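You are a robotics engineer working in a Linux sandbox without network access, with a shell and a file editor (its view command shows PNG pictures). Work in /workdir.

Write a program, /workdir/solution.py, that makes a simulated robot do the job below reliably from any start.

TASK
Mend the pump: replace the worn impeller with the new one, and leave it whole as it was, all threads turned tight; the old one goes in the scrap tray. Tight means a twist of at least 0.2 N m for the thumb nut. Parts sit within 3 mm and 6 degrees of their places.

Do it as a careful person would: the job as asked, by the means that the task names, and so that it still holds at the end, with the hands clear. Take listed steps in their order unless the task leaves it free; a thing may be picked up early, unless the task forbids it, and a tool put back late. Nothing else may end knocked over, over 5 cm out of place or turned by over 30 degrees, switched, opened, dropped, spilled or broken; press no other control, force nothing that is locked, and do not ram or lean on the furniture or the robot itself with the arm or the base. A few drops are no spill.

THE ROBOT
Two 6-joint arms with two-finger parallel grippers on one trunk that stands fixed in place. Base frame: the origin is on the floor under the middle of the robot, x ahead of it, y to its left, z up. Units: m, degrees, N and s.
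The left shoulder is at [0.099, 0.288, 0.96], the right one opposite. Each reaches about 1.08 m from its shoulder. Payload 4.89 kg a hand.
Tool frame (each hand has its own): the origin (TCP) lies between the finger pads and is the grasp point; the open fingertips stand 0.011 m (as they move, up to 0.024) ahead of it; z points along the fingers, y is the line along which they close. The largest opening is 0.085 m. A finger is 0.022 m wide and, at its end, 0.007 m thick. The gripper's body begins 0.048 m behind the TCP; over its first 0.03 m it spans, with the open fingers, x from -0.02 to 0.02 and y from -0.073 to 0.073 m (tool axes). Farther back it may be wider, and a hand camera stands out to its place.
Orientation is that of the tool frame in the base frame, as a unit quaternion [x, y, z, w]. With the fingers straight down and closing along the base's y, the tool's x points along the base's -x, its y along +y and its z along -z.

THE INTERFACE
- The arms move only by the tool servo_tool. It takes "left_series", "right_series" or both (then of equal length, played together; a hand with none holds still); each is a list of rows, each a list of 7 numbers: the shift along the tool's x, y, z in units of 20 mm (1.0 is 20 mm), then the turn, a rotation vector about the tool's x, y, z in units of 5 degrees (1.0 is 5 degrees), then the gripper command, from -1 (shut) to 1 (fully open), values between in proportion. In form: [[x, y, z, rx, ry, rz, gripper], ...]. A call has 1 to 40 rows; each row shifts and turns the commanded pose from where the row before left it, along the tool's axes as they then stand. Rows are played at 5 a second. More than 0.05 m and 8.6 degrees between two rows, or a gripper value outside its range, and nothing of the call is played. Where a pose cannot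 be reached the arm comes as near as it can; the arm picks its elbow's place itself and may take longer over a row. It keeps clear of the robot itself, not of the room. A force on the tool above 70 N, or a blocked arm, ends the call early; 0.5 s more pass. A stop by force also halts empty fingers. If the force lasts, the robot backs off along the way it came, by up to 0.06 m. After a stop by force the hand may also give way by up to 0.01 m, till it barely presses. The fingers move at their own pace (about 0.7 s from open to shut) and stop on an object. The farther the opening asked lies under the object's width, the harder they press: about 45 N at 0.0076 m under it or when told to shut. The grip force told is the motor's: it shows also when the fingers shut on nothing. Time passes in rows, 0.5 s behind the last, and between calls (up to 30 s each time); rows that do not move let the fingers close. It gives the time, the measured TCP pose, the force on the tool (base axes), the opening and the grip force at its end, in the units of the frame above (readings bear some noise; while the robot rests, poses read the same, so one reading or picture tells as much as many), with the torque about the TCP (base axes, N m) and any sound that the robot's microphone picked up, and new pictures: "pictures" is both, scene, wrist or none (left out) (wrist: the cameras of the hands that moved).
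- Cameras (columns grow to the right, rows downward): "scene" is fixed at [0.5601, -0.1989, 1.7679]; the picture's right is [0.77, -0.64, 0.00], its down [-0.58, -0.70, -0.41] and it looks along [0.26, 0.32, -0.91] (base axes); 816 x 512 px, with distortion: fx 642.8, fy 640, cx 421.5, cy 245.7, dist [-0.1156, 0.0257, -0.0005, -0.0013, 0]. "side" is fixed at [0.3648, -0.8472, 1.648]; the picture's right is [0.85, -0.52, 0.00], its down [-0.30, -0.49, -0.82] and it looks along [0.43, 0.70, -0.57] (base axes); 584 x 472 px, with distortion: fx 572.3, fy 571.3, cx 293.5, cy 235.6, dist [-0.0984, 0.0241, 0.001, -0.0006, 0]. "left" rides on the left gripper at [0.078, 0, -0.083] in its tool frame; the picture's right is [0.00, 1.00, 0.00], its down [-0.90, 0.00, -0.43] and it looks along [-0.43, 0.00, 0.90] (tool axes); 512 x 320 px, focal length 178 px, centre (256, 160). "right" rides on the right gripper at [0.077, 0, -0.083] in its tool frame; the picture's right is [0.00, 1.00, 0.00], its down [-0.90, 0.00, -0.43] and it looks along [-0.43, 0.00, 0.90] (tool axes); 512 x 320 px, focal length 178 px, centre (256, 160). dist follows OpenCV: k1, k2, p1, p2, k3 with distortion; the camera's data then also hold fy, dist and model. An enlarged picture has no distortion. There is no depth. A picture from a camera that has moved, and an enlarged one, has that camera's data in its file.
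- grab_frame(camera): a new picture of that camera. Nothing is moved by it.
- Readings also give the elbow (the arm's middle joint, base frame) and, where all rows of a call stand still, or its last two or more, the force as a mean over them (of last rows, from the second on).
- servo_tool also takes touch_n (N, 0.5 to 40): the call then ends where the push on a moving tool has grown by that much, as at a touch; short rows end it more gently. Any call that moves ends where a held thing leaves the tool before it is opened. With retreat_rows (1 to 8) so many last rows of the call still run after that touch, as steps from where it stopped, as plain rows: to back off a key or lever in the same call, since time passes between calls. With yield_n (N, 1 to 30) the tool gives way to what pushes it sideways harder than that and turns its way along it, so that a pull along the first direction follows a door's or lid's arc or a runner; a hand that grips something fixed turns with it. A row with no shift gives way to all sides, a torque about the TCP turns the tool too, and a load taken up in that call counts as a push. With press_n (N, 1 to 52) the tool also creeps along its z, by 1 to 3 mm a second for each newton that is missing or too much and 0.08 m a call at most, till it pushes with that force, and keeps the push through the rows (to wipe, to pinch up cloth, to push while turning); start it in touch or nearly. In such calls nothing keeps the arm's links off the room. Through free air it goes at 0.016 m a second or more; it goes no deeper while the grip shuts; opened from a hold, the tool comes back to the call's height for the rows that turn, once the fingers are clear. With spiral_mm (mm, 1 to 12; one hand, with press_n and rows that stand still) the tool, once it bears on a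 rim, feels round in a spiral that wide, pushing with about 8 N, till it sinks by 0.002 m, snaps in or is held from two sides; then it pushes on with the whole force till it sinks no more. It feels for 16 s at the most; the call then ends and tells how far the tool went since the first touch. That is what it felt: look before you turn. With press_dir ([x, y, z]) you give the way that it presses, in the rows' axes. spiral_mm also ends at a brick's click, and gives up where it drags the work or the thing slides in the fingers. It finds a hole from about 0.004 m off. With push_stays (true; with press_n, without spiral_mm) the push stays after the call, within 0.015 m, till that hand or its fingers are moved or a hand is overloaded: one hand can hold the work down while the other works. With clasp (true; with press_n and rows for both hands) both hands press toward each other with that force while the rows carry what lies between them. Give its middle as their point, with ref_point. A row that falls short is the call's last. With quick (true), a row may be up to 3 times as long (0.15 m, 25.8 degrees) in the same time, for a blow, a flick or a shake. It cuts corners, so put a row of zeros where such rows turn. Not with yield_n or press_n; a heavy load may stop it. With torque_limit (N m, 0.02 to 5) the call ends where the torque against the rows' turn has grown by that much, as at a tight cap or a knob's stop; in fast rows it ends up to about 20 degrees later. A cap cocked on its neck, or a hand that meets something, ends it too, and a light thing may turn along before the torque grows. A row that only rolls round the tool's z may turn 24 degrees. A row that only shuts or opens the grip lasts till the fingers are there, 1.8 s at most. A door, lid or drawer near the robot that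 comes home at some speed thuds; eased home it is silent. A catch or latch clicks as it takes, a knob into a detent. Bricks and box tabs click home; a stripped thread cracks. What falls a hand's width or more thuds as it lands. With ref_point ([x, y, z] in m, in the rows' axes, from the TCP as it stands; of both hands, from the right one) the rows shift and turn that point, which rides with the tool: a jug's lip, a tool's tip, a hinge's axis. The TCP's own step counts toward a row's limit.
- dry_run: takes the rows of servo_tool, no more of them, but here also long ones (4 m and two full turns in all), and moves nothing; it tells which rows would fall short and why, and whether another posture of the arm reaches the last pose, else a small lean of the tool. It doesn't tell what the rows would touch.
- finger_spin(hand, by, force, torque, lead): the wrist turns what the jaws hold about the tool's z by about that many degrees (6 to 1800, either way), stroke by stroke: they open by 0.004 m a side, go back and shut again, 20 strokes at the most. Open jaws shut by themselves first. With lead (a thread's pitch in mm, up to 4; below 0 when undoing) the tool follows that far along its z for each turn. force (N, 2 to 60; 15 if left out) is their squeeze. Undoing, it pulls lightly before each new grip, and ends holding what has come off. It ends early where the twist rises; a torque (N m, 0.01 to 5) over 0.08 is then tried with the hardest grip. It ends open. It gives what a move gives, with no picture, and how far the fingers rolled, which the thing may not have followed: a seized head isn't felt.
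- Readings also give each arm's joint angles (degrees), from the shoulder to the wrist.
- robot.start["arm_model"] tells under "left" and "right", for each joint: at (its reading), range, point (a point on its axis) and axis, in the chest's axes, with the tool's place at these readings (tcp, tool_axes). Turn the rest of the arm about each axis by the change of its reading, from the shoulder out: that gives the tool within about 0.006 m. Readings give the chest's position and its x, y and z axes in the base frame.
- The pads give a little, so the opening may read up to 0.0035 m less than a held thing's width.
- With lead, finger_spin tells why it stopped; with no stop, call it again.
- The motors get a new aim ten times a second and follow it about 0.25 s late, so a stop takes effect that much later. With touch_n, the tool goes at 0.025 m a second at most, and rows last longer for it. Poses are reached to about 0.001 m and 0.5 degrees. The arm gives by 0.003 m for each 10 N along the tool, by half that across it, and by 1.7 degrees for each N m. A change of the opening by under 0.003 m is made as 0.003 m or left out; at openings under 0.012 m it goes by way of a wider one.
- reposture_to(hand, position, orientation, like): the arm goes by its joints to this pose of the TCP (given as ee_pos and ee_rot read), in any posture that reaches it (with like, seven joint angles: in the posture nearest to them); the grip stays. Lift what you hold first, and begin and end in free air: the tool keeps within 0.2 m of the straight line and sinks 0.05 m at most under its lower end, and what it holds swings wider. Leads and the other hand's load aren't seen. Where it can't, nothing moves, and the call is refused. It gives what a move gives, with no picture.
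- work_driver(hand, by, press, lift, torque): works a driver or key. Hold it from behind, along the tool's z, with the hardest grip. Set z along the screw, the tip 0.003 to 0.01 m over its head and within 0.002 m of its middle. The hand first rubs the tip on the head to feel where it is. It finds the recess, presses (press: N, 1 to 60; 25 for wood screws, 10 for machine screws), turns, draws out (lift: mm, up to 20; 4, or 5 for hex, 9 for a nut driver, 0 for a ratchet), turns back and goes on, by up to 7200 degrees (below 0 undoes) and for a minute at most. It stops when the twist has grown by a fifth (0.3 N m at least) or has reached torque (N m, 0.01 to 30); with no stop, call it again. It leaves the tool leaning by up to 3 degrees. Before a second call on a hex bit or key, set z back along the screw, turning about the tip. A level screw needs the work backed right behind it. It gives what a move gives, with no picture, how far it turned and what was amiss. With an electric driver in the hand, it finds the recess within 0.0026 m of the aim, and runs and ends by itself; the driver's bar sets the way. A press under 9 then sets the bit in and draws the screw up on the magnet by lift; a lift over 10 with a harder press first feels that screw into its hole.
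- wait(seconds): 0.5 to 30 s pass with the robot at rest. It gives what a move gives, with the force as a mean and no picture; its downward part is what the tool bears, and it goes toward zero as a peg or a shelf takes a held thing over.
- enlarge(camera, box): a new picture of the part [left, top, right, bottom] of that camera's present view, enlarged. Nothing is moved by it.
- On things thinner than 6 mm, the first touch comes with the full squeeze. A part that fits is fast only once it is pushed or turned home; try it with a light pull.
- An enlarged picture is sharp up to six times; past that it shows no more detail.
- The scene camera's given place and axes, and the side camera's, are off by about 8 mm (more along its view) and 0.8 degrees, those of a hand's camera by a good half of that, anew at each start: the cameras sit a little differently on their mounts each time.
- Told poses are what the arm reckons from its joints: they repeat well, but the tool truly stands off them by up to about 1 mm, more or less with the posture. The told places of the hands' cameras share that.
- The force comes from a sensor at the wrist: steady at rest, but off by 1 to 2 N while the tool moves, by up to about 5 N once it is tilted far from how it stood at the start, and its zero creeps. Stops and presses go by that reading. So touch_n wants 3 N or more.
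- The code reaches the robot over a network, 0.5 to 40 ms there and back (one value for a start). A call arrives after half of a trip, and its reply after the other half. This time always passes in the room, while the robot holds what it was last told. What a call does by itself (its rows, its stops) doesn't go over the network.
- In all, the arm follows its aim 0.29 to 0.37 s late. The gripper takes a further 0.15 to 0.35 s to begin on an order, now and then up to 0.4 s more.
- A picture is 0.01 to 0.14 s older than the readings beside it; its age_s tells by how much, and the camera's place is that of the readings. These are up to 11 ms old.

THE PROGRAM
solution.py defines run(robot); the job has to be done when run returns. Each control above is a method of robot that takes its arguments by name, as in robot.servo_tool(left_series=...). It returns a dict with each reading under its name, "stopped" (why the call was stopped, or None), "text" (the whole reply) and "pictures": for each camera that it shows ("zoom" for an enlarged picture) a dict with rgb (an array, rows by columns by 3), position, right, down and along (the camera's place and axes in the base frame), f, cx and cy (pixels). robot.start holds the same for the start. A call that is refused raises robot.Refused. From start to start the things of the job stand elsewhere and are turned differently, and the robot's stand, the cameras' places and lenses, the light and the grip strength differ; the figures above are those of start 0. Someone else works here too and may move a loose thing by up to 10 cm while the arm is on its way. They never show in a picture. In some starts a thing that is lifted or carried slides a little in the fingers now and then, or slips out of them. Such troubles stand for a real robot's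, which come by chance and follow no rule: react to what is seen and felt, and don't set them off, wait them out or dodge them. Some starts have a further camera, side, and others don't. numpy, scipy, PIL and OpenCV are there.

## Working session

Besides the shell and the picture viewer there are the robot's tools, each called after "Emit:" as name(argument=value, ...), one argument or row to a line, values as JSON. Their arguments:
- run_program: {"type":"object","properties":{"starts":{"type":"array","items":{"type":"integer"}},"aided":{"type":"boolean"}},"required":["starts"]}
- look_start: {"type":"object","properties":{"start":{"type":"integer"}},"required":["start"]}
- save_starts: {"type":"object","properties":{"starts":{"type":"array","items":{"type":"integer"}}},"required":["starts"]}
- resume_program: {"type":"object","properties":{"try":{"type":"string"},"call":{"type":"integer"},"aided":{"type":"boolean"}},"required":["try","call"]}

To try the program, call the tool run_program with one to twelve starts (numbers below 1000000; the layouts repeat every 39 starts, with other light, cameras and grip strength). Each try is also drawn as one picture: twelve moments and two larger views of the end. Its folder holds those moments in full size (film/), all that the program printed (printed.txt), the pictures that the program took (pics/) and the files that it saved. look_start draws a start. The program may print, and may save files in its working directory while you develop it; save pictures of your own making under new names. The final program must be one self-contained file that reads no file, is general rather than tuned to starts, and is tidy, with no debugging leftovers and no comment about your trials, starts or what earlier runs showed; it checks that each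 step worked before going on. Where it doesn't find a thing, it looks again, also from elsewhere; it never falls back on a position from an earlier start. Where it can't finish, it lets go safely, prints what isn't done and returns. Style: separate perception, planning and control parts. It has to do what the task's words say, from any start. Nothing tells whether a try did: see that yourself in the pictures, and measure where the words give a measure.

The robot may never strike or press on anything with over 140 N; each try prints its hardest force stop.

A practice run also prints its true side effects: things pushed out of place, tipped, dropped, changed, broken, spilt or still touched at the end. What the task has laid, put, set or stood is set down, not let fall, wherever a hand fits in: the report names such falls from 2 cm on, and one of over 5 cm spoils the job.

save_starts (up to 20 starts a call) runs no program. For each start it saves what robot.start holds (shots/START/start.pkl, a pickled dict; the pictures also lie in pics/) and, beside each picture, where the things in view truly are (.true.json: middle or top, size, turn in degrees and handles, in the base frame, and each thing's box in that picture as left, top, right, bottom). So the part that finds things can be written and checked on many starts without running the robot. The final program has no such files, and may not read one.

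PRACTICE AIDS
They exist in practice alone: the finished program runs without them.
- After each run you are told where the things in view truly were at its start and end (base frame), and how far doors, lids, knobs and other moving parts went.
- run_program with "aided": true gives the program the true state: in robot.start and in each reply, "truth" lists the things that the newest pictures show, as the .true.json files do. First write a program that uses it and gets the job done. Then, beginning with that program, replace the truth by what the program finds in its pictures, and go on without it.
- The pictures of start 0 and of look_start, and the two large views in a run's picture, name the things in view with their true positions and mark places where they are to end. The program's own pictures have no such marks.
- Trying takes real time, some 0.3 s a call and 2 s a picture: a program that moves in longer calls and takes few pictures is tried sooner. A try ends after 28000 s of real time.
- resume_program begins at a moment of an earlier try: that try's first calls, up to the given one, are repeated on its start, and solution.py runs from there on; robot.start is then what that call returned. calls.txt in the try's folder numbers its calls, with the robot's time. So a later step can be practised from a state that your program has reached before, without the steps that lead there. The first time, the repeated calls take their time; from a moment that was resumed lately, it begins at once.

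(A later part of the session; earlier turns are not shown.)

```bash
cd /workdir && sed -n 520,1020p solution.py
```

```text
    return best_of(each for each in fits if allowed(each.place) and has_colour(view, shape, each.place))


def find_tumbled(views, shape, positions, allowed):
    """Poses at which the shape seems to lie, in whatever way, near these positions; the likeliest first."""
    def credible(place):
        eyes = apply(inv(place), [view.frame[:3, 3] for view in views])
        edge_on = (abs(eyes[:, 2] - shape.middle[2]) < 0.2 * norm(eyes, axis=1)).all()   # would fit any straight edge
        return allowed(place) and not edge_on

    searches = [tumbled_candidates(view, shape, position, 3)
                for view, position in product(views, positions) if view.holds(view.project(position))]
    fits = []
    for of_one_lean in zip(*searches):
        scored = sorted((each for each in chain(*of_one_lean) if credible(each[1])), key=lambda each: -each[0])
        fits += [fit_across(views, shape, start) for _, start in scored[:4]]
    fits = [each for each in fits if credible(each.place) and has_colour(views[0], shape, each.place)]
    while (place := best_of(fits)) is not None:
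        yield place
        fits = [each for each in fits if apart(each.place, place) > 1.5 * shape.radius]


def find_pump(view, guess, reach, swing=180):
    """The pose of the whole pump in a view whose own pose is known only roughly; or None."""
    step = 0.06 * norm(view.frame[:3, 3] - guess[:3, 3])
    for rise in (0, 1, -1, 2, -2, 3, -3):
        place = find(view, WHOLE_PUMP, raised(guess, rise * step), reach, swing, UNSURE_VIEW, count=4)
        if place is not None:
            return find(view, WHOLE_PUMP, levelled(place), step, 3, UNSURE_VIEW, count=2)
    return None


def calibrate(views, shape, places, guess, play):
    """The thing's pose and the correction of the camera's mount that fit all views at once.

    places holds the pose that each view gives on its own. The views are corrected in place.
    """
    play = np.r_[play, MOUNT_PLAY]
    matches = [match(view, shape, place, 2) for view, place in zip(views, places)]
    change = np.zeros(12)
    for tolerance in (20, 5, 1):
        change = adjust(matches, guess, play, change, tolerance)
    told = [view.frame for view in views]
    for window in (4, 2, 1.5, 1.5):
        mount = pose(change[6:9], change[9:])
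        for view, frame in zip(views, told):
            view.frame = frame @ mount
        matches = [match(view, shape, nudged(guess, change[:6]), window) for view in views]
        for view, frame in zip(views, told):
            view.frame = frame
        change = adjust(matches, guess, play, change, max(0.3, window / 4))
    return nudged(guess, change[:6]), pose(change[6:9], change[9:]), np.mean([m.share for m in matches])


def find_in_fingers(view, shape, hold):
    """The pose of a held thing in the tool's frame, allowing for its having slid or swung between the pads."""
    def best_fits(starts, count):
        fits = [fit([view], shape, start, 2 * IN_FINGERS, 3 * MM) for start in starts]
        return sorted(fits, key=lambda each: -each.share)[:count]

    pinch = pose((0, 0, finger_tip(view.gap) - 6 * MM))
    slides = product((-8, -4, 0, 4, 8), (-4, 0, 4, 8), (-24, -16, -8, 0, 8, 16, 24))
    starts = [pinch @ pose((x * MM, 0, z * MM), (0, swing, 0)) @ inv(pinch) @ hold for x, z, swing in slides]
    fits = best_fits(starts, 3)
    if shape.period:
        starts = [hold] + [each.place for each in fits]
        fits = best_fits([start @ upright(yaw=yaw) for start in starts for yaw in range(-30, 31, 5)], 1)
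    unmoved = fit([view], shape, hold, IN_FINGERS, 2 * MM)
    return best_of([fits[0] if fits[0].share > unmoved.share + 0.06 else unmoved])


class FixedCamera:
    def __init__(self, robot, name):
        self.robot, self.name = robot, name
        self.frame = camera_pose(robot.start["pictures"][name])

    def view(self):
        return View(self.robot.grab_frame(camera=self.name)["pictures"][self.name], self.frame)


class HandCamera:
    """A hand's camera. Its told pose is corrected for the play of its mount and the bias of the arm's readings."""

    def __init__(self, robot, arm):
        self.robot, self.arm = robot, arm
        self.lens = robot.grab_frame(camera=arm.side)["pictures"][arm.side]
        self.in_tool = inv(arm.tool) @ camera_pose(self.lens)
        self.mount, self.bias = np.eye(4), np.eye(4)

    def view(self, shape=None, place=None, margin=0.0):
        """The whole picture, or an enlarged one round a shape at a pose."""
        if shape is None:
            picture = self.robot.grab_frame(camera=self.arm.side)["pictures"][self.arm.side]
        else:
            picture = self.robot.enlarge(camera=self.arm.side, box=self._box(shape, place, margin))["pictures"]["zoom"]
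        view = View(picture, self.bias @ camera_pose(picture) @ self.mount, self.arm.tool, self.arm.gap)
        if self.arm.load is not None and self.arm.load.shape is not shape:
            view.load = self.arm.load.shape, self.arm.tool @ self.arm.hold
        return view

    def view_of_load(self):
        """An enlarged view of the held thing, in the tool's frame."""
        view = self.view(self.arm.load.shape, self.arm.tool @ self.arm.hold, 10 * MM)
        view.frame, view.tool = self.in_tool @ self.mount, np.eye(4)
        return view

    def _box(self, shape, place, margin):
        whole = View(self.lens, self.arm.tool @ self.in_tool @ self.mount)
        pixels = whole.project(apply(place, np.vstack([shape.points, shape.points * [-1, -1, 1]])))
        wanted = np.ptp(pixels, axis=0) + 2 * margin / whole.grain(place[:3, 3])
        size = whole.size * np.clip((wanted / whole.size).max(), 1 / 6, 1)
        corner = np.clip((pixels.min(0) + pixels.max(0) - size) / 2, 0, whole.size - size)
        return [int(round(value)) for value in (*corner, *(corner + size))]

    def learn_bias(self, views):
        """From views all round the tool's axis, part the camera's fixed offset from the readings' bias."""
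        terms = np.vstack([np.c_[view.tool[:3, :3], np.eye(3)[:, :2]] for view in views])
        offsets = np.concatenate([view.frame[:3, 3] - view.tool[:3, 3] for view in views])
        solution = np.linalg.lstsq(terms, offsets, rcond=None)[0]
        turns = Rotation.from_matrix([(inv(view.tool) @ view.frame)[:3, :3] for view in views])
        self.in_tool = pose(solution[:3], np.degrees(turns.mean().as_rotvec()))
        self.bias = pose((-solution[3], -solution[4], 0))
        for view in views:
            view.frame = self.bias @ view.frame


class Bench:
    """A map of the bench top: where it is bare, and where things stand that are no part of the job."""

    CELL = 0.005

    def __init__(self, view, pump, things):
        self.height = pump[2, 3]
        self.xs = pump[0, 3] + np.arange(-0.5, 0.5, self.CELL)
        self.ys = np.arange(-0.9, 0.9, self.CELL)
        self.cells = np.stack(np.meshgrid(self.xs, self.ys, indexing="ij"), -1)
        image, valid = view.from_above(self.xs, self.ys, self.height, self.CELL)
        red, green, blue = np.log(image + 8).transpose(2, 0, 1)
        colour = np.dstack([red - green, blue - green, green])
        round_pump = valid & (abs(norm(self.cells - pump[:2, 3], axis=2) - 0.18) < 0.05)
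        alike = valid & (abs(colour - np.median(colour[round_pump], 0)) < [0.08, 0.105, 0.5]).all(2)
        alike = cv2.morphologyEx(alike.astype(np.uint8), cv2.MORPH_OPEN, np.ones((3, 3), np.uint8))
        _, labels = cv2.connectedComponents(alike, connectivity=4)
        bare = labels == np.bincount(labels[round_pump & (labels > 0)]).argmax()
        self.top = cv2.fillConvexPoly(np.zeros_like(alike), cv2.convexHull(cv2.findNonZero(bare.astype(np.uint8))), 1)
        for thing in things:
            near = norm(self.cells - thing.place[:2, 3], axis=2) < thing.shape.radius + 0.03
            bare |= near & (self.top > 0)
        bare = cv2.morphologyEx(bare.astype(np.uint8), cv2.MORPH_CLOSE, np.ones((3, 3), np.uint8))
        self.room = cv2.distanceTransform(bare, cv2.DIST_L2, 5) * self.CELL
        self.inland = cv2.distanceTransform(self.top, cv2.DIST_L2, 5) * self.CELL
        strange = cv2.morphologyEx(self.top & (1 - bare), cv2.MORPH_OPEN, np.ones((5, 5), np.uint8))
        rim = self.cells[(strange > 0) & (cv2.erode(strange, np.ones((3, 3), np.uint8)) == 0)][::2]
        self.strangers = np.c_[rim, np.full(len(rim), self.CELL), np.full(len(rim), self.height + 0.12)]

    def keep_off(self, place, radius):
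        """Note that something unknown is in the way here."""
        self.room = np.minimum(self.room, norm(self.cells - place[:2, 3], axis=2) - radius)

    def carries(self, place):
        """Whether the pose lies over the bench top."""
        nearest = abs(self.xs - place[0, 3]).argmin(), abs(self.ys - place[1, 3]).argmin()
        return bool(self.top[nearest])


# ======================================================================================
# Planning
# ======================================================================================

TILTS = (0, 10, -10, 18, -18, 26, -26, 32, -32)   # of the hand against the thing that it takes
ALL_TILTS = range(-178, 180, 5)
TILT_RANGE = (-62, 48)   # of the hand against the vertical
MAX_TWIST = 168          # of the wrist's last joint, either way
MAX_FOLD = 45            # of the hand toward its own forearm
LONGEST_STEP = 48 * MM   # from one pose of a way to the next
WIDE_OPEN = 85 * MM
HOVER = 0.06


@dataclass(eq=False)
class Thing:
    """A thing of the job: where it was last seen or left, and where it sits in the pump."""
    name: str
    shape: Shape
    place: np.ndarray = None
    seat: np.ndarray = None
    lost: bool = False
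    blocked: list = field(default_factory=list)   # tool poses that the hand tried in vain to get to

    def middle(self):
        return apply(self.place, self.shape.middle)

    def outline(self):
        return apply(self.place, self.shape.points)

    def askew(self):
        return np.radians(lean_of(self.place)) * self.shape.radius > 2.5 * MM

    def in_doubt(self, what_happened):
        """Mark the thing as one to be looked for anew; gives the setback to raise."""
        self.lost = True
        return Setback(f"the {self.name} {what_happened}")

    @contextmanager
    def reached_for(self, grip):
        """If what is done meanwhile ends in a setback, the grip counts as blocked."""
        self.blocked.append(self.place @ grip)
        yield
        self.blocked.pop()

    def height_over_seat(self):
        return self.place[2, 3] - self.seat[2, 3]

    def over_seat(self):
        return (not self.lost and self.seat is not None and apart(self.place, self.seat) < 4 * MM
                and -4 * MM < self.height_over_seat() < 10 * MM)


def hand_pose(position, yaw, tilt=0.0):
    """Fingers down, the camera behind them as seen along the yaw, their tips tilted forward."""
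    return upright(position, yaw) @ pose(turn=(0, 180 - tilt, 0))


def withdrawn(tool, distance):
    return tool @ pose((0, 0, -distance))


class Reach:
    """Where one arm can put its hand."""

    LINKS, WRIST_ASIDE, WRIST_AHEAD, HAND = 0.817, 0.134, 0.1, 0.242
    EASY_RANGE = 0.87

    def __init__(self, start, side):
        first_joint = np.array(start["arm_model"][side]["point"][0])
        self.shoulder = np.array(start["chest position"]) + first_joint @ np.array(start["chest axes"])
        self.sense = 1 if side == "left" else -1

    def bearing(self, position):
        x, y = position[:2] - self.shoulder[:2]
        return np.degrees(np.arctan2(y, x))

    def plane(self, tool):
        """The bearing of the upright plane in which the arm's links lie."""
        wrist = apply(tool, (0, 0, -self.HAND))
        aside = np.arcsin(min(self.WRIST_ASIDE / norm(wrist[:2] - self.shoulder[:2]), 1))
        return self.bearing(wrist) + self.sense * np.degrees(aside)

    def twist(self, tool):
        return wrapped(yaw_of(tool) - self.plane(tool))

    def fold(self, tool):
        """How far the hand points out of the arm's plane, toward the side on which the forearm lies."""
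        return self.sense * np.degrees(np.arcsin(tool[:3, 2] @ upright(yaw=self.plane(tool))[:3, 1]))

    def twisted(self, position, twist):
        """The upright hand pose at this position with the wrist's last joint at this angle."""
        return hand_pose(position, self.plane(hand_pose(position, 0)) + twist)

    def wrist_joints(self, tool):
        """The end of the forearm, and the middles of the wrist's joints from there to the hand."""
        aside = upright(yaw=self.plane(tool))[:3, 1]
        ahead = np.cross(tool[:3, 2], aside)
        last = apply(tool, (0, 0, -self.HAND))
        first = last - self.WRIST_AHEAD * ahead / norm(ahead)
        return np.array([first + self.sense * self.WRIST_ASIDE * aside, first, last])

    def bulk(self, tool, body):
        """Points on the body, given in the tool's frame, and on the undersides of the wrist's housings."""
        undersides = [(x, y, -0.06) for x, y in product((-0.04, 0, 0.04), repeat=2)]
        return np.vstack([apply(tool, body), *(joint + undersides for joint in self.wrist_joints(tool))])

    def slack(self, tool):
        """How much shorter than the straight arm the links stand."""
        return self.LINKS - norm(self.wrist_joints(tool)[0] - self.shoulder)

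    def allows(self, tool):
        return (min(self.slack(tool), self.slack(withdrawn(tool, 0.03))) > 7 * MM and abs(self.twist(tool)) < MAX_TWIST
                and self.fold(tool) < MAX_FOLD and self.wrist_joints(tool)[:, 2].min() > tool[2, 3] + 0.06)

    def drawn_in(self, tool):
        """The pose, moved toward the shoulder as far as it takes to reach it."""
        tool = tool.copy()
        inward = self.shoulder[:2] - tool[:2, 3]
        for _ in range(500):
            if self.slack(tool) > 6 * MM:
                break
            tool[:2, 3] += inward / norm(inward) * MM
        return tool

    def way(self, start, goal, step, turn=8.0):
        """Poses from start to goal, in even steps and within reach, turning the way round that the wrist allows."""
        swing = self.twist(goal) - self.twist(start) + self.plane(goal) - self.plane(start)
        rest = turn_of(inv(start) @ upright(yaw=-swing) @ goal)
        shift = goal[:3, 3] - start[:3, 3]
        fewest = int(max(norm(shift) / step, (abs(swing) + norm(rest)) / turn) + 0.999) or 1
        for count in (fewest, 2 * fewest, 4 * fewest):
            between = [nudged(start @ pose(turn=share * rest), np.r_[share * shift, 0, 0, share * swing])
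                       for share in np.arange(1, count) / count]
            way = [start, *map(self.drawn_in, between), goal]
            if norm(np.diff([each[:3, 3] for each in way], axis=0), axis=1).max() < LONGEST_STEP:
                break
        return way


@cache
def hand_points(gap):
    """Points on the outside of the gripper and its camera, in the tool's frame."""
    tip, half = finger_tip(gap) / MM, gap / MM / 2
    slabs = [(tip, -11, 11, half + 8), (tip - 20, -11, 11, half + 11), (tip - 40, -18, 18, half + 21),
             (-48, -20, 20, 73), (-78, -40, 40, 73), (-62, 58, 100, 22), (-100, -50, 100, 45), (-240, -60, 60, 60)]
    return np.array([(x, y, z) for z, x0, x1, y1 in slabs
                     for x in np.linspace(x0, x1, int((x1 - x0) / 14) + 2)
                     for y in np.linspace(-y1, y1, int(y1 / 7) + 2)]) * MM


def posts(things):
    """The things as upright cylinders: rows of x, y, radius and the height of the top."""
    rows = [np.zeros((0, 4))]
    for thing in things:
        if lean_of(thing.place) < 10:
            tops, radii = apply(thing.place, thing.shape.solids[:, [0, 1, 4]]), thing.shape.solids[:, 2]
        else:
            tops, radii = thing.outline()[::3], 4 * MM
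        rows.append(np.insert(tops, 2, radii, axis=1))
    return np.vstack(rows)


def clearance(points, obstacles):
    near = (obstacles[:, :2] > points[:, :2].min(0) - 0.06) & (obstacles[:, :2] < points[:, :2].max(0) + 0.06)
    obstacles = obstacles[near.all(1)]
    beside = norm(points[:, None, :2] - obstacles[:, :2], axis=2) - obstacles[:, 2]
    return np.maximum(beside, points[:, None, 2] - obstacles[:, 3]).min(initial=1.0)


def travel_height(reach, way, body, obstacles, floor, margin=0.018):
    """The lowest height of the TCP at which the body, given in the tool's frame, passes over everything."""
    height = -np.inf
    for tool in way:
        points = reach.bulk(tool, body)
        near = norm(points[:, None, :2] - obstacles[:, :2], axis=2) < obstacles[:, 2] + margin
        height = max(height, tool[2, 3] + (np.where(near, obstacles[:, 3], floor) - points[:, None, 2]).max())
    return height + margin


def resting_places(shape, centre, reach, obstacles, level):
    """Positions round the centre near which a fallen thing may lie: on the bench, or on or against an obstacle."""
    tile = 3.6 * shape.radius
    steps = tile * np.arange(-round(reach / tile), round(reach / tile) + 1)
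    positions = []
    for xy in centre[:2] + list(product(steps, steps)):
        tops = obstacles[norm(obstacles[:, :2] - xy, axis=1) < obstacles[:, 2] + tile / 2, 3]
        heights = np.r_[level, tops, tops - shape.radius].clip(level) - level
        storeys = np.unique(np.round(heights / (0.3 * shape.radius)))
        positions += [np.r_[xy, level + storey * 0.3 * shape.radius] for storey in storeys]
    return positions


def lookouts(last, pump):
    """Where to look for a lost thing, and with which twist of the wrist: round its last place, then along the bench."""
    near = [(pose((x, y, 0)) @ last, twist)
            for x, y, twist in ((0, 0, 0), (0, 0.12, -90), (0, -0.12, 90), (-0.12, 0, 160))]
    return near + [(upright((pump[0, 3] + x, last[1, 3] + y, last[2, 3])), 0)
                   for y in (0.3, -0.3, 0) for x in (0, -0.16)]


def hidden_share(thing, eye, obstacles):
    return hidden_by_solids(np.insert(obstacles, 3, 0, axis=1), thing.outline(), eye).mean()


def opening_for(shape, grip):
    return min(shape.pinch(grip)[0] + 16 * MM, WIDE_OPEN)


def awkwardness(reach, shape, place, grip, obstacles):
    """A cost of having the open hand round a thing: infinite if it cannot be, high if it is close to something."""
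    tool = place @ grip
    if not reach.allows(tool):
        return np.inf
    body = hand_points(opening_for(shape, grip))
    pads = apply(tool, body[body[:, 2] > -0.01])
    rest = np.vstack([reach.bulk(tool, body[body[:, 2] <= -0.01]), reach.bulk(withdrawn(tool, HOVER), body)])
    crowding = sum(max(0.0, 0.015 - clearance(points, obstacles)) for points in (pads, rest))
    digging = max(0.0, apply(place, shape.points)[:, 2].min() - min(pads[:, 2].min(), rest[:, 2].min()))
    return abs(reach.twist(tool)) / 180 + 200 * crowding + 2000 * digging + 30 * max(0.0, 0.025 - reach.slack(tool))


def grip_pose(shape, yaw, tilt=0.0):
    """The tool's pose, in the thing's frame, that pinches it on its axis with the tips at their height."""
    pad, cos, sin = 6 * MM, np.cos(np.radians(tilt)), np.sin(np.radians(tilt))
    width, tip_height = shape.pinch(hand_pose((0, 0, 0), yaw, tilt))
    height = tip_height + pad * cos + np.copysign(11 * MM * sin, cos)
    return hand_pose((0, 0, height), yaw, tilt) @ pose((0, 0, pad - finger_tip(width)))


def grips(shape, tilt, spacing):
    """Grip poses at this tilt from all round the thing. The cover is taken across its spout, or between its lugs."""
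    def clear_of_palm(grip):
        x, _, z = apply(inv(grip), shape.points).T
        return ((abs(x) > 0.024) | (z > -0.044)).all()

    yaws = range(0, 360, spacing) if shape is not COVER else (0, 180) if abs(tilt) < 90 else (90, 270)
    return list(filter(clear_of_palm, (grip_pose(shape, yaw, tilt) for yaw in yaws)))


def righted(shape, grip):
    """The most upright attitude in which a thing held so can be set down with the hand clear of the bench."""
    body = hand_points(WIDE_OPEN)
    body = apply(grip, body[body[:, 2] < -0.045])
    for lean in sorted(range(-180, 180, 2), key=abs):
        attitude = pose(turn=lean * grip[:3, 1])
        if (TILT_RANGE[0] < tilt_of(attitude @ grip) < TILT_RANGE[1]
                and apply(attitude, body)[:, 2].min() > apply(attitude, shape.points)[:, 2].min() + 8 * MM):
            return attitude
    return upright()


def resting_poses(shape, hold, spot, yaws):
    """The poses in which a hand with these yaws sets the held thing down at the spot, as near upright as it can."""
    attitude = upright(yaw=-yaw_of(inv(hold))) @ righted(shape, inv(hold))
    return [shape.resting(upright(yaw=yaw) @ attitude, spot) for yaw in yaws]


def plan_release(reach, shape, hold, goals, obstacles):
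    """Of these poses for the held thing, the one that suits the arm best, and its cost."""
    costs = [awkwardness(reach, shape, goal, inv(hold), obstacles) for goal in goals]
    return goals[int(np.argmin(costs))], min(costs)


def alike(first, second):
    return apart(first, second) < 0.03 and norm(turn_of(inv(first) @ second)) < 35


def plan_grasp(arms, thing, tilts, obstacles, goals=None, worst=np.inf):
    """The arm and grip pose that take the thing best, and can bring it upright or to one of the goals; or None."""
    shape, options = thing.shape, []
    for tilt in tilts:
        choices = grips(shape, tilt, 15 if lean_of(thing.place) < 1 else 5)
        attitude = righted(shape, choices[0]) if choices else None
        for grip in choices:
            tool = thing.place @ grip
            if TILT_RANGE[0] < tilt_of(tool) < TILT_RANGE[1]:
                cost = (max(abs(tilt_of(tool)), abs(tilt_of(attitude @ choices[0]))) / 12 + lean_of(attitude) / 6
                        + 5 * abs(tool[2, 1]) + (0.6 if shape.period and round(yaw_of(grip)) % 90 else 0)
                        + sum(3 for failed in thing.blocked if alike(failed, tool)))
                options += [(cost + 0.2 * rank, arm, grip) for rank, arm in enumerate(arms)]
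    best, best_cost = None, worst
    for cost, arm, grip in sorted(options, key=lambda option: option[0]):
        if cost < best_cost:
            cost += awkwardness(arm.reach, shape, thing.place, grip, obstacles)
        if cost < best_cost and goals is not None:
            cost += plan_release(arm.reach, shape, inv(grip), goals, obstacles[:0])[1]
        if cost < best_cost:
            best, best_cost = (arm, grip), cost
    return best


def any_yaw(position):
    return [upright(position, yaw) for yaw in range(0, 360, 15)]


def seat_poses(part):
    """The poses in which a part goes into its seat."""
    return [part.seat @ upright(yaw=yaw) for yaw in np.arange(0, 360, part.shape.period or 360)]


def free_spot(bench, shape, obstacles, reaches, near):
    """A roomy place on the bench that all these arms reach, not far from the given pose."""
    cells = bench.cells[::2, ::2].reshape(-1, 2)
    room, inland = bench.room[::2, ::2].ravel(), bench.inland[::2, ::2].ravel()
    farthest = np.max([norm(cells - reach.shoulder[:2], axis=1) for reach in reaches], axis=0)
    usable = (room > shape.radius) & (farthest < Reach.EASY_RANGE)
    cells, room, inland, farthest = cells[usable], room[usable], inland[usable], farthest[usable]
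    elbow_room = (norm(cells[:, None] - obstacles[:, :2], axis=2) - obstacles[:, 2]).min(1)
    merit = (np.minimum(elbow_room - shape.radius, 0.045) + 0.6 * np.minimum(room - shape.radius, 0.08)
             + 0.4 * np.minimum(inland, 0.21) - 0.08 * norm(cells - near[:2, 3], axis=1) - 0.15 * farthest)
    merit[np.minimum(room, elbow_room) < shape.radius + 0.008] = -np.inf
    if merit.max(initial=-np.inf) == -np.inf:
        raise Unfinished("there is no free place on the bench")
    return np.r_[cells[merit.argmax()], bench.height]


# ======================================================================================
# Control
# ======================================================================================

STROKE = 2 * MAX_TWIST
STROKE_RISE = 1 * MM * STROKE / 360
THREAD_LENGTH = 6.5 * MM
NUT_OPENING = NUT.width + 9 * MM   # wider fingers would brush the cover
SNUG, TIGHT = 0.15, 0.32           # N m


class Arm:
    """One arm: its moves, its fingers and what they hold."""

    def __init__(self, robot, side):
        self.robot, self.side = robot, side
        self.reach = Reach(robot.start, side)
        self.load, self.hold = None, None   # the held thing and its pose in the tool's frame
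        self._read(robot.start)
```

```bash
cd /workdir && sed -n 1020,1400p solution.py
```

```text
        self._read(robot.start)
        self.aim = self.tool                # the commanded pose, from which the next row starts
        self.opening = min(self.gap, WIDE_OPEN)
        self.camera = HandCamera(robot, self)

    def _read(self, reply):
        self.tool = pose(reply[f"{self.side}_ee_pos"])
        self.tool[:3, :3] = Rotation.from_quat(reply[f"{self.side}_ee_rot"]).as_matrix()
        self.gap = reply[f"{self.side}_finger_gap"]
        self.force = np.array(reply[f"{self.side}_wrist_force"])
        self.torque = reply[f"{self.side}_ft_torque"][2]

    def _row(self, shift=(0, 0, 0), turn=(0, 0, 0)):
        return [*(float(value) / 0.02 for value in shift), *(float(value) / 5 for value in turn),
                float(self.opening) / 0.0425 - 1]

    def _rows_to(self, goal, step):
        way = self.reach.way(self.aim, goal, step)
        changes = [inv(before) @ after for before, after in zip(way, way[1:])]
        return [self._row(change[:3, 3], turn_of(change)) for change in changes]

    def _rolling_rows(self, angle, rise=0.0, pace=24.0):
        """Rows that turn the upright hand anticlockwise, seen from above, about its own axis."""
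        count = int(abs(angle) / pace + 0.999) or 1
        return [self._row((0, 0, -rise / count), (0, 0, -np.clip(angle / count, -pace, pace)))] * count

    def _play(self, rows, **options):
        """Play the rows; tells why they were stopped, if they were."""
        stopped = None
        while rows and not stopped:
            reply = self.robot.servo_tool(**{f"{self.side}_series": rows[:40]}, **options)
            self._read(reply)
            for row in np.array(rows[:40]):
                self.aim = self.aim @ pose(row[:3] * 0.02, row[3:6] * 5)
            rows, stopped = rows[40:], reply["stopped"]
            if stopped or "press_n" in options:
                self.aim = self.tool
            if self.load is not None:
                self.load.place = self.tool @ self.hold
                if self.gap < self.load.shape.pinch(inv(self.hold))[0] - 5 * MM:
                    thing, self.load = self.load, None
                    raise thing.in_doubt("slipped out of the fingers")
        return stopped

    def _heed_readings(self):
        """In free air the tool stands at its aim but for friction, so the readings correct the aim in part."""
        miss = inv(self.aim) @ self.tool
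        part = 0.4 if norm(miss[:3, 3]) < 4 * MM else 1.0
        self.aim = self.aim @ pose(part * miss[:3, 3], part * turn_of(miss))

    def move(self, goal, step=0.03):
        for _ in range(2):
            stopped = self._play(self._rows_to(goal, step) + [self._row()])
            if stopped or norm(self.force) > 12:
                raise Setback(f"the {self.side} hand ran into something")
            self._heed_readings()
            if norm(self.tool[:3, 3] - goal[:3, 3]) < 6 * MM:
                return
        raise Setback(f"the {self.side} hand did not get where it should")

    def settle(self, goal, tolerance=0.35 * MM):
        """Move, and correct until the readings agree with the goal."""
        for _ in range(4):
            self.move(goal, 0.015)
            if apart(self.tool, goal) < tolerance and norm(turn_of(inv(self.tool) @ goal)) < 0.6:
                return

    def feel(self, goal, step=2 * MM, force=5.0):
        """Move slowly toward the goal; tells whether something was touched on the way."""
        return bool(self._play(self._rows_to(goal, step), touch_n=force))

    def wriggle(self):
        """Press the held part down, feeling round for its hole."""
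        self._play([self._row()] * 3, press_n=10, spiral_mm=3)

    def set_fingers(self, opening):
        if min(opening, WIDE_OPEN) != self.opening:
            self.opening = min(opening, WIDE_OPEN)
            self._play([self._row()])

    def shut_on(self, thing):
        width = thing.shape.pinch(inv(thing.place) @ self.tool)[0]
        self.set_fingers(0.0)
        for _ in range(2):
            if -3.5 * MM < self.gap - width < 2 * MM:
                return
            self._play([self._row()] * 2)
        self.set_fingers(width + 9 * MM)
        raise thing.in_doubt("is not felt between the fingers")

    def take_up(self, thing):
        """Count the thing between the shut fingers as held."""
        self.load, self.hold = thing, inv(self.tool) @ thing.place
        self.hold[1, 3] = 0

    def release(self, opening):
        self.load = None
        self.set_fingers(opening)

    def regrip_nut(self, nut, twist):
        """Let go of a nut on its stud, wind the wrist to this twist, and grip it again."""
        position = apply(raised(nut.seat, nut.height_over_seat()) @ grip_pose(NUT, 0), (0, 0, 0))
        self.set_fingers(NUT_OPENING)
        now = self.reach.twist(self.aim)
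        self._play(self._rows_to(self.reach.twisted(position, now), 5 * MM) + self._rolling_rows(twist - now))
        self._heed_readings()
        self.shut_on(nut)

    def undo_stroke(self):
        """Turn the gripped nut one stroke up its thread, then pull lightly; tells whether it came free."""
        pull, height, force = 3 * MM, self.tool[2, 3] + STROKE_RISE, self.force[2]
        if self._play(self._rolling_rows(STROKE, STROKE_RISE) + [self._row((0, 0, -pull))] + [self._row()] * 2):
            raise Setback("the nut does not turn")
        if self.tool[2, 3] - height > 0.6 * pull and force - self.force[2] < 3:
            return True
        self._play([self._row((0, 0, pull))])
        return False

    def tighten_stroke(self):
        """Turn the gripped nut one stroke down its thread, pressing lightly; tells whether it became snug."""
        return bool(self._play([self._row((0, 0, MM))] + self._rolling_rows(-STROKE, -STROKE_RISE), torque_limit=SNUG))

    def tighten(self):
        """Turn the gripped nut slowly; tells whether it bears the twist, and whether it did so from the first."""
        twist, torque = self.reach.twist(self.tool), self.torque
        stopped = self._play(self._rolling_rows(-170, 0, 4.5), torque_limit=TIGHT)
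        at_once = bool(stopped) and twist - self.reach.twist(self.tool) < 22
        return at_once or abs(self.torque - torque) > 0.8 * TIGHT, at_once
# ======================================================================================
# The job
# ======================================================================================

USUAL_BENCH_HEIGHT = 0.73
NO_OBSTACLES = np.zeros((0, 4))
TALLEST_PART = COVER.height
ATTEMPTS = 8


class Workshop:
    """Both arms and all cameras, with what is known of the things: looking, taking and putting."""

    def __init__(self, robot):
        self.arms = [Arm(robot, side) for side in ("left", "right")]
        self.fixed_cameras = [FixedCamera(robot, name) for name in ("scene", "side") if name in robot.start["pictures"]]
        self.things, self.bench, self.pump = [], None, None
        self.working = None   # the arm that is out over the bench

    # ---- moving

    def level(self):
        return self.pump.place[2, 3]

    def obstacles(self, but=None):
        return posts(thing for thing in self.things if thing is not but)

    def surroundings(self, but):
        return np.vstack([self.obstacles(but), self.bench.strangers])

    def arm_for(self, place):
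        """The arm that holds something, else the one at the pump unless the other reaches the place better."""
        def stretch(arm):
            return max(norm(arm.reach.shoulder[:2] - place[:2, 3]), Reach.EASY_RANGE)

        return min(self.arms, key=lambda arm: (arm.load is None, stretch(arm)))

    def safe_height(self, arm, way):
        body = hand_points(arm.gap)
        if arm.load is not None:
            body = np.vstack([body, apply(arm.hold, arm.load.shape.points)])
        return travel_height(arm.reach, way, body, self.obstacles(arm.load), self.level() + TALLEST_PART - 0.015)

    def travel(self, arm, goal):
        """Bring the hand, and what it holds, to the goal: up, over all that is known, and down."""
        if self.working not in (None, arm):
            self.rest(self.working)
        self.working = arm
        goal = arm.reach.drawn_in(goal)
        height = self.safe_height(arm, arm.reach.way(arm.tool, goal, 0.015))
        corners = [raised(end, height - end[2, 3]) for end in (arm.tool, goal) if end[2, 3] < height - 3 * MM]
        for corner in corners + [goal]:
            arm.move(arm.reach.drawn_in(corner), 0.04 if arm.load is None else 0.03)

    def rest(self, arm):
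        """Take the hand out of the way, and out of the fixed cameras' view of the bench."""
        goal = arm.reach.twisted(arm.reach.shoulder + [0.42, 0.1 * arm.reach.sense, 0.08], 0)
        if self.pump is None:
            arm.move(goal, 0.04)
        else:
            self.travel(arm, goal)
        self.working = None

    def back_off(self, arm, distance=0.03):
        arm.move(arm.reach.drawn_in(withdrawn(arm.tool, distance)), 0.015)

    def straighten(self, arm):
        """Lift a tilted hand over all that is known, and turn its fingers straight down."""
        if abs(tilt_of(arm.tool)) > 5:
            goal = hand_pose(arm.tool[:3, 3], yaw_of(arm.tool))
            self.travel(arm, raised(goal, max(0.0, self.safe_height(arm, [arm.tool, goal]) - goal[2, 3])))

    def viewpoint(self, arm, place, height, twist=0):
        return arm.reach.twisted(place[:3, 3] + [0, 0, height], twist)

    # ---- measuring the pump

    def survey(self):
        """Find the pump and measure it, and the cameras against it. Gives the scene camera's view."""
        for arm in self.arms:
            self.rest(arm)
        views = [camera.view() for camera in self.fixed_cameras]
        ahead = upright((0.85, 0, USUAL_BENCH_HEIGHT))
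        for view in chain(views, (arm.camera.view() for arm in self.arms)):
            place = find_pump(view, ahead, 0.5)
            if place is not None:
                break
        else:
            raise Setback("the pump is not to be seen")
        self.pump = Thing("pump", WHOLE_PUMP, levelled(place))
        self.things = [self.pump]
        self.arms.sort(key=lambda arm: norm(arm.reach.shoulder[:2] - place[:2, 3]))
        self.feel_pump(self.arms[0])
        self.measure_pump(self.arms[0])
        self.calibrate_helper(self.arms[1])
        for camera, view in zip(self.fixed_cameras, views):
            place = find(view, WHOLE_PUMP, self.pump.place, 0.06, 5, UNSURE_HEIGHT, count=2)
            if place is not None:
                view.frame = self.pump.place @ inv(place) @ view.frame
                camera.frame = view.frame
        return views[0]

    def feel_pump(self, arm):
        """Find the pump from close by, and learn its height by touching its top."""
        top = WHOLE_PUMP.height
        for twist in (0, -60, 60):
            self.travel(arm, self.viewpoint(arm, self.pump.place, top + 0.1, twist))
            place = find_pump(arm.camera.view(WHOLE_PUMP, self.pump.place, 0.03), self.pump.place, 0.06)
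            if place is not None:
                break
        else:
            raise Setback("the pump is not to be seen from close by")
        self.pump.place = levelled(place)
        arm.set_fingers(0.0)
        on_top = self.viewpoint(arm, place, top + finger_tip(0))
        arm.move(arm.reach.drawn_in(raised(on_top, 0.025)))
        if not arm.feel(raised(on_top, -0.025), force=4):
            raise Setback("the fingers did not touch the top of the pump")
        self.pump.place[2, 3] = arm.tool[2, 3] - finger_tip(0) - top
        self.back_off(arm)
        arm.set_fingers(WIDE_OPEN)

    def sight_pump(self, arm):
        view = arm.camera.view(WHOLE_PUMP, self.pump.place, 5 * MM)
        place = find_pump(view, self.pump.place, 0.04, 8)
        if place is None:
            raise Setback(f"the {arm.side} hand's camera does not find the pump")
        return view, place

    def measure_pump(self, arm):
        """Look at the pump from all round, which also shows how the hand's camera sits."""
        top, sightings = WHOLE_PUMP.height, []
        for twist, aside in ((-150, 0.03), (-75, -0.03), (0, 0.0), (75, 0.03), (150, -0.03)):
            beside = upright(self.pump.place[:3, 3], arm.reach.bearing(self.pump.place[:3, 3])) @ pose((0, aside, 0))
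            arm.move(arm.reach.drawn_in(self.viewpoint(arm, beside, top + 0.055, twist)))
            sightings.append(self.sight_pump(arm))
        views, places = zip(*sightings)
        arm.camera.learn_bias(views)
        places = [arm.camera.bias @ place for place in places]
        place, arm.camera.mount, share = calibrate(views, WHOLE_PUMP, places, self.pump.place, STANDING)
        if share < GOOD_FIT:
            raise Setback("the views of the pump do not agree")
        self.pump.place = place

    def calibrate_helper(self, arm):
        """The other hand's camera needs less exactness: one look at the measured pump does."""
        self.travel(arm, self.viewpoint(arm, self.pump.place, WHOLE_PUMP.height + 0.07, -14 * arm.reach.sense))
        view, place = self.sight_pump(arm)
        arm.camera.mount = calibrate([view], WHOLE_PUMP, [place], self.pump.place, FIXED)[1]

    # ---- looking for things

    def vacant(self, thing, place):
        """Whether the thing could lie at this pose: over the bench, and not where its like is known to lie."""
        middle = apply(place, thing.shape.middle)
        taken = any(norm(other.middle() - middle) < other.shape.radius for other in self.things
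                    if other is not thing and not other.lost and other.shape.radius == thing.shape.radius)
        return not taken and (self.bench is None or self.bench.carries(place))

    def spot(self, view, thing, centre, reach):
        """The pose at which a view shows the thing standing on the bench, within reach of the centre; or None."""
        place = find(view, thing.shape, levelled(centre, self.level()), reach, play=STANDING + [0, 0, 0.004, 0, 0, 0],
                     allowed=partial(self.vacant, thing), count=10)
        return None if place is None else levelled(place, self.level())

    def spot_tumbled(self, views, thing, centre, reach):
        positions = resting_places(thing.shape, centre, reach, self.obstacles(thing), self.level())
        return find_tumbled(views, thing.shape, positions, partial(self.vacant, thing))

    def spot_from_afar(self, thing, centre):
        """What each fixed camera makes of where the thing stands, with the hands out of the way."""
        if self.working is not None:
            self.rest(self.working)
        return [self.spot(camera.view(), thing, centre, 0.6) for camera in self.fixed_cameras]

    def sightings(self, thing):
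        """What one view after another, from all round its last place, makes of where a thing lies."""
        last = levelled(thing.place, self.level())
        if thing.askew():
            yield thing.place
        for number, (centre, twist) in enumerate(lookouts(last, self.pump.place)):
            arm = self.arm_for(centre)
            self.travel(arm, self.viewpoint(arm, centre, 0.21, twist))
            whole, near = arm.camera.view(), arm.camera.view(thing.shape, centre, 0.11)
            yield self.spot(whole, thing, centre, 0.35)
            if thing.seat is not None:
                yield find(near, thing.shape, thing.seat, 0.02, play=UNSURE_HEIGHT, count=3)
            if thing.shape is not TRAY:
                yield from islice(self.spot_tumbled([near], thing, centre[:3, 3], 0.22), 3)
            if number == 0:
                yield from self.spot_from_afar(thing, last)

    def inspect(self, thing):
        """Look at a thing closely from two sides; gives the pose in which it lies, or None."""
        def lowest(twist):
            goal = arm.reach.drawn_in(arm.reach.twisted(thing.middle(), twist))
            return raised(goal, self.safe_height(arm, [goal]) - goal[2, 3])

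        def hidden(goal):
            return round(5 * hidden_share(thing, apply(goal, arm.camera.in_tool[:3, 3]), self.obstacles(thing)))

        arm, views = self.arm_for(thing.place), []
        arm.set_fingers(WIDE_OPEN)
        for goal in sorted(map(lowest, (40, -40, 100, -100, 150, -150)), key=hidden)[:2]:
            self.travel(arm, goal)
            views.append(arm.camera.view(thing.shape, thing.place, thing.shape.radius + 0.01))
        return next(self.spot_tumbled(views, thing, thing.middle(), 0), None)

    def seek(self, thing):
        """Find out where and how a thing lies."""
        print(f"Looking for the {thing.name}.")
        last = thing.place
        for place in self.sightings(thing):
            if place is not None and thing.shape is not TRAY:
                thing.place = place
                place = self.inspect(thing)
            thing.place, thing.lost = last if place is None else place, place is None
            if place is not None:
                if not thing.askew():
                    thing.place = levelled(place, self.level() if place[2, 3] < self.level() + 3 * MM else None)
                return
        raise Setback(f"the {thing.name} is not to be found")

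    def sight(self, arm, thing):
        """Measure a standing thing with the camera of the hand that hovers over it; tells whether it is there."""
        view = arm.camera.view(thing.shape, thing.place, 0.015)
        for play in (STANDING, UNSURE_HEIGHT):
            place = find(view, thing.shape, levelled(thing.place), 0.02, play=play, count=3)
            if place is not None:
                thing.place = place
                break
        thing.lost = place is None
        return not thing.lost

    def check_hold(self, arm):
        """See how the held thing sits in the fingers; tells whether that could be made out."""
        hold = find_in_fingers(arm.camera.view_of_load(), arm.load.shape, arm.hold)
        if hold is not None:
            arm.hold = hold
        return hold is not None

    # ---- taking and putting

    def retrieve(self, thing):
        """If a thing is lost, find it; if it has toppled, stand it up, in as many steps as that takes."""
        for _ in range(6):
            if thing.lost:
                self.seek(thing)
            if not thing.askew():
                return
            print(f"The {thing.name} lies tilted by {lean_of(thing.place):.0f} degrees.")
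            chosen = plan_grasp(self.arms, thing, ALL_TILTS, self.surroundings(thing))
            if chosen is None:
```

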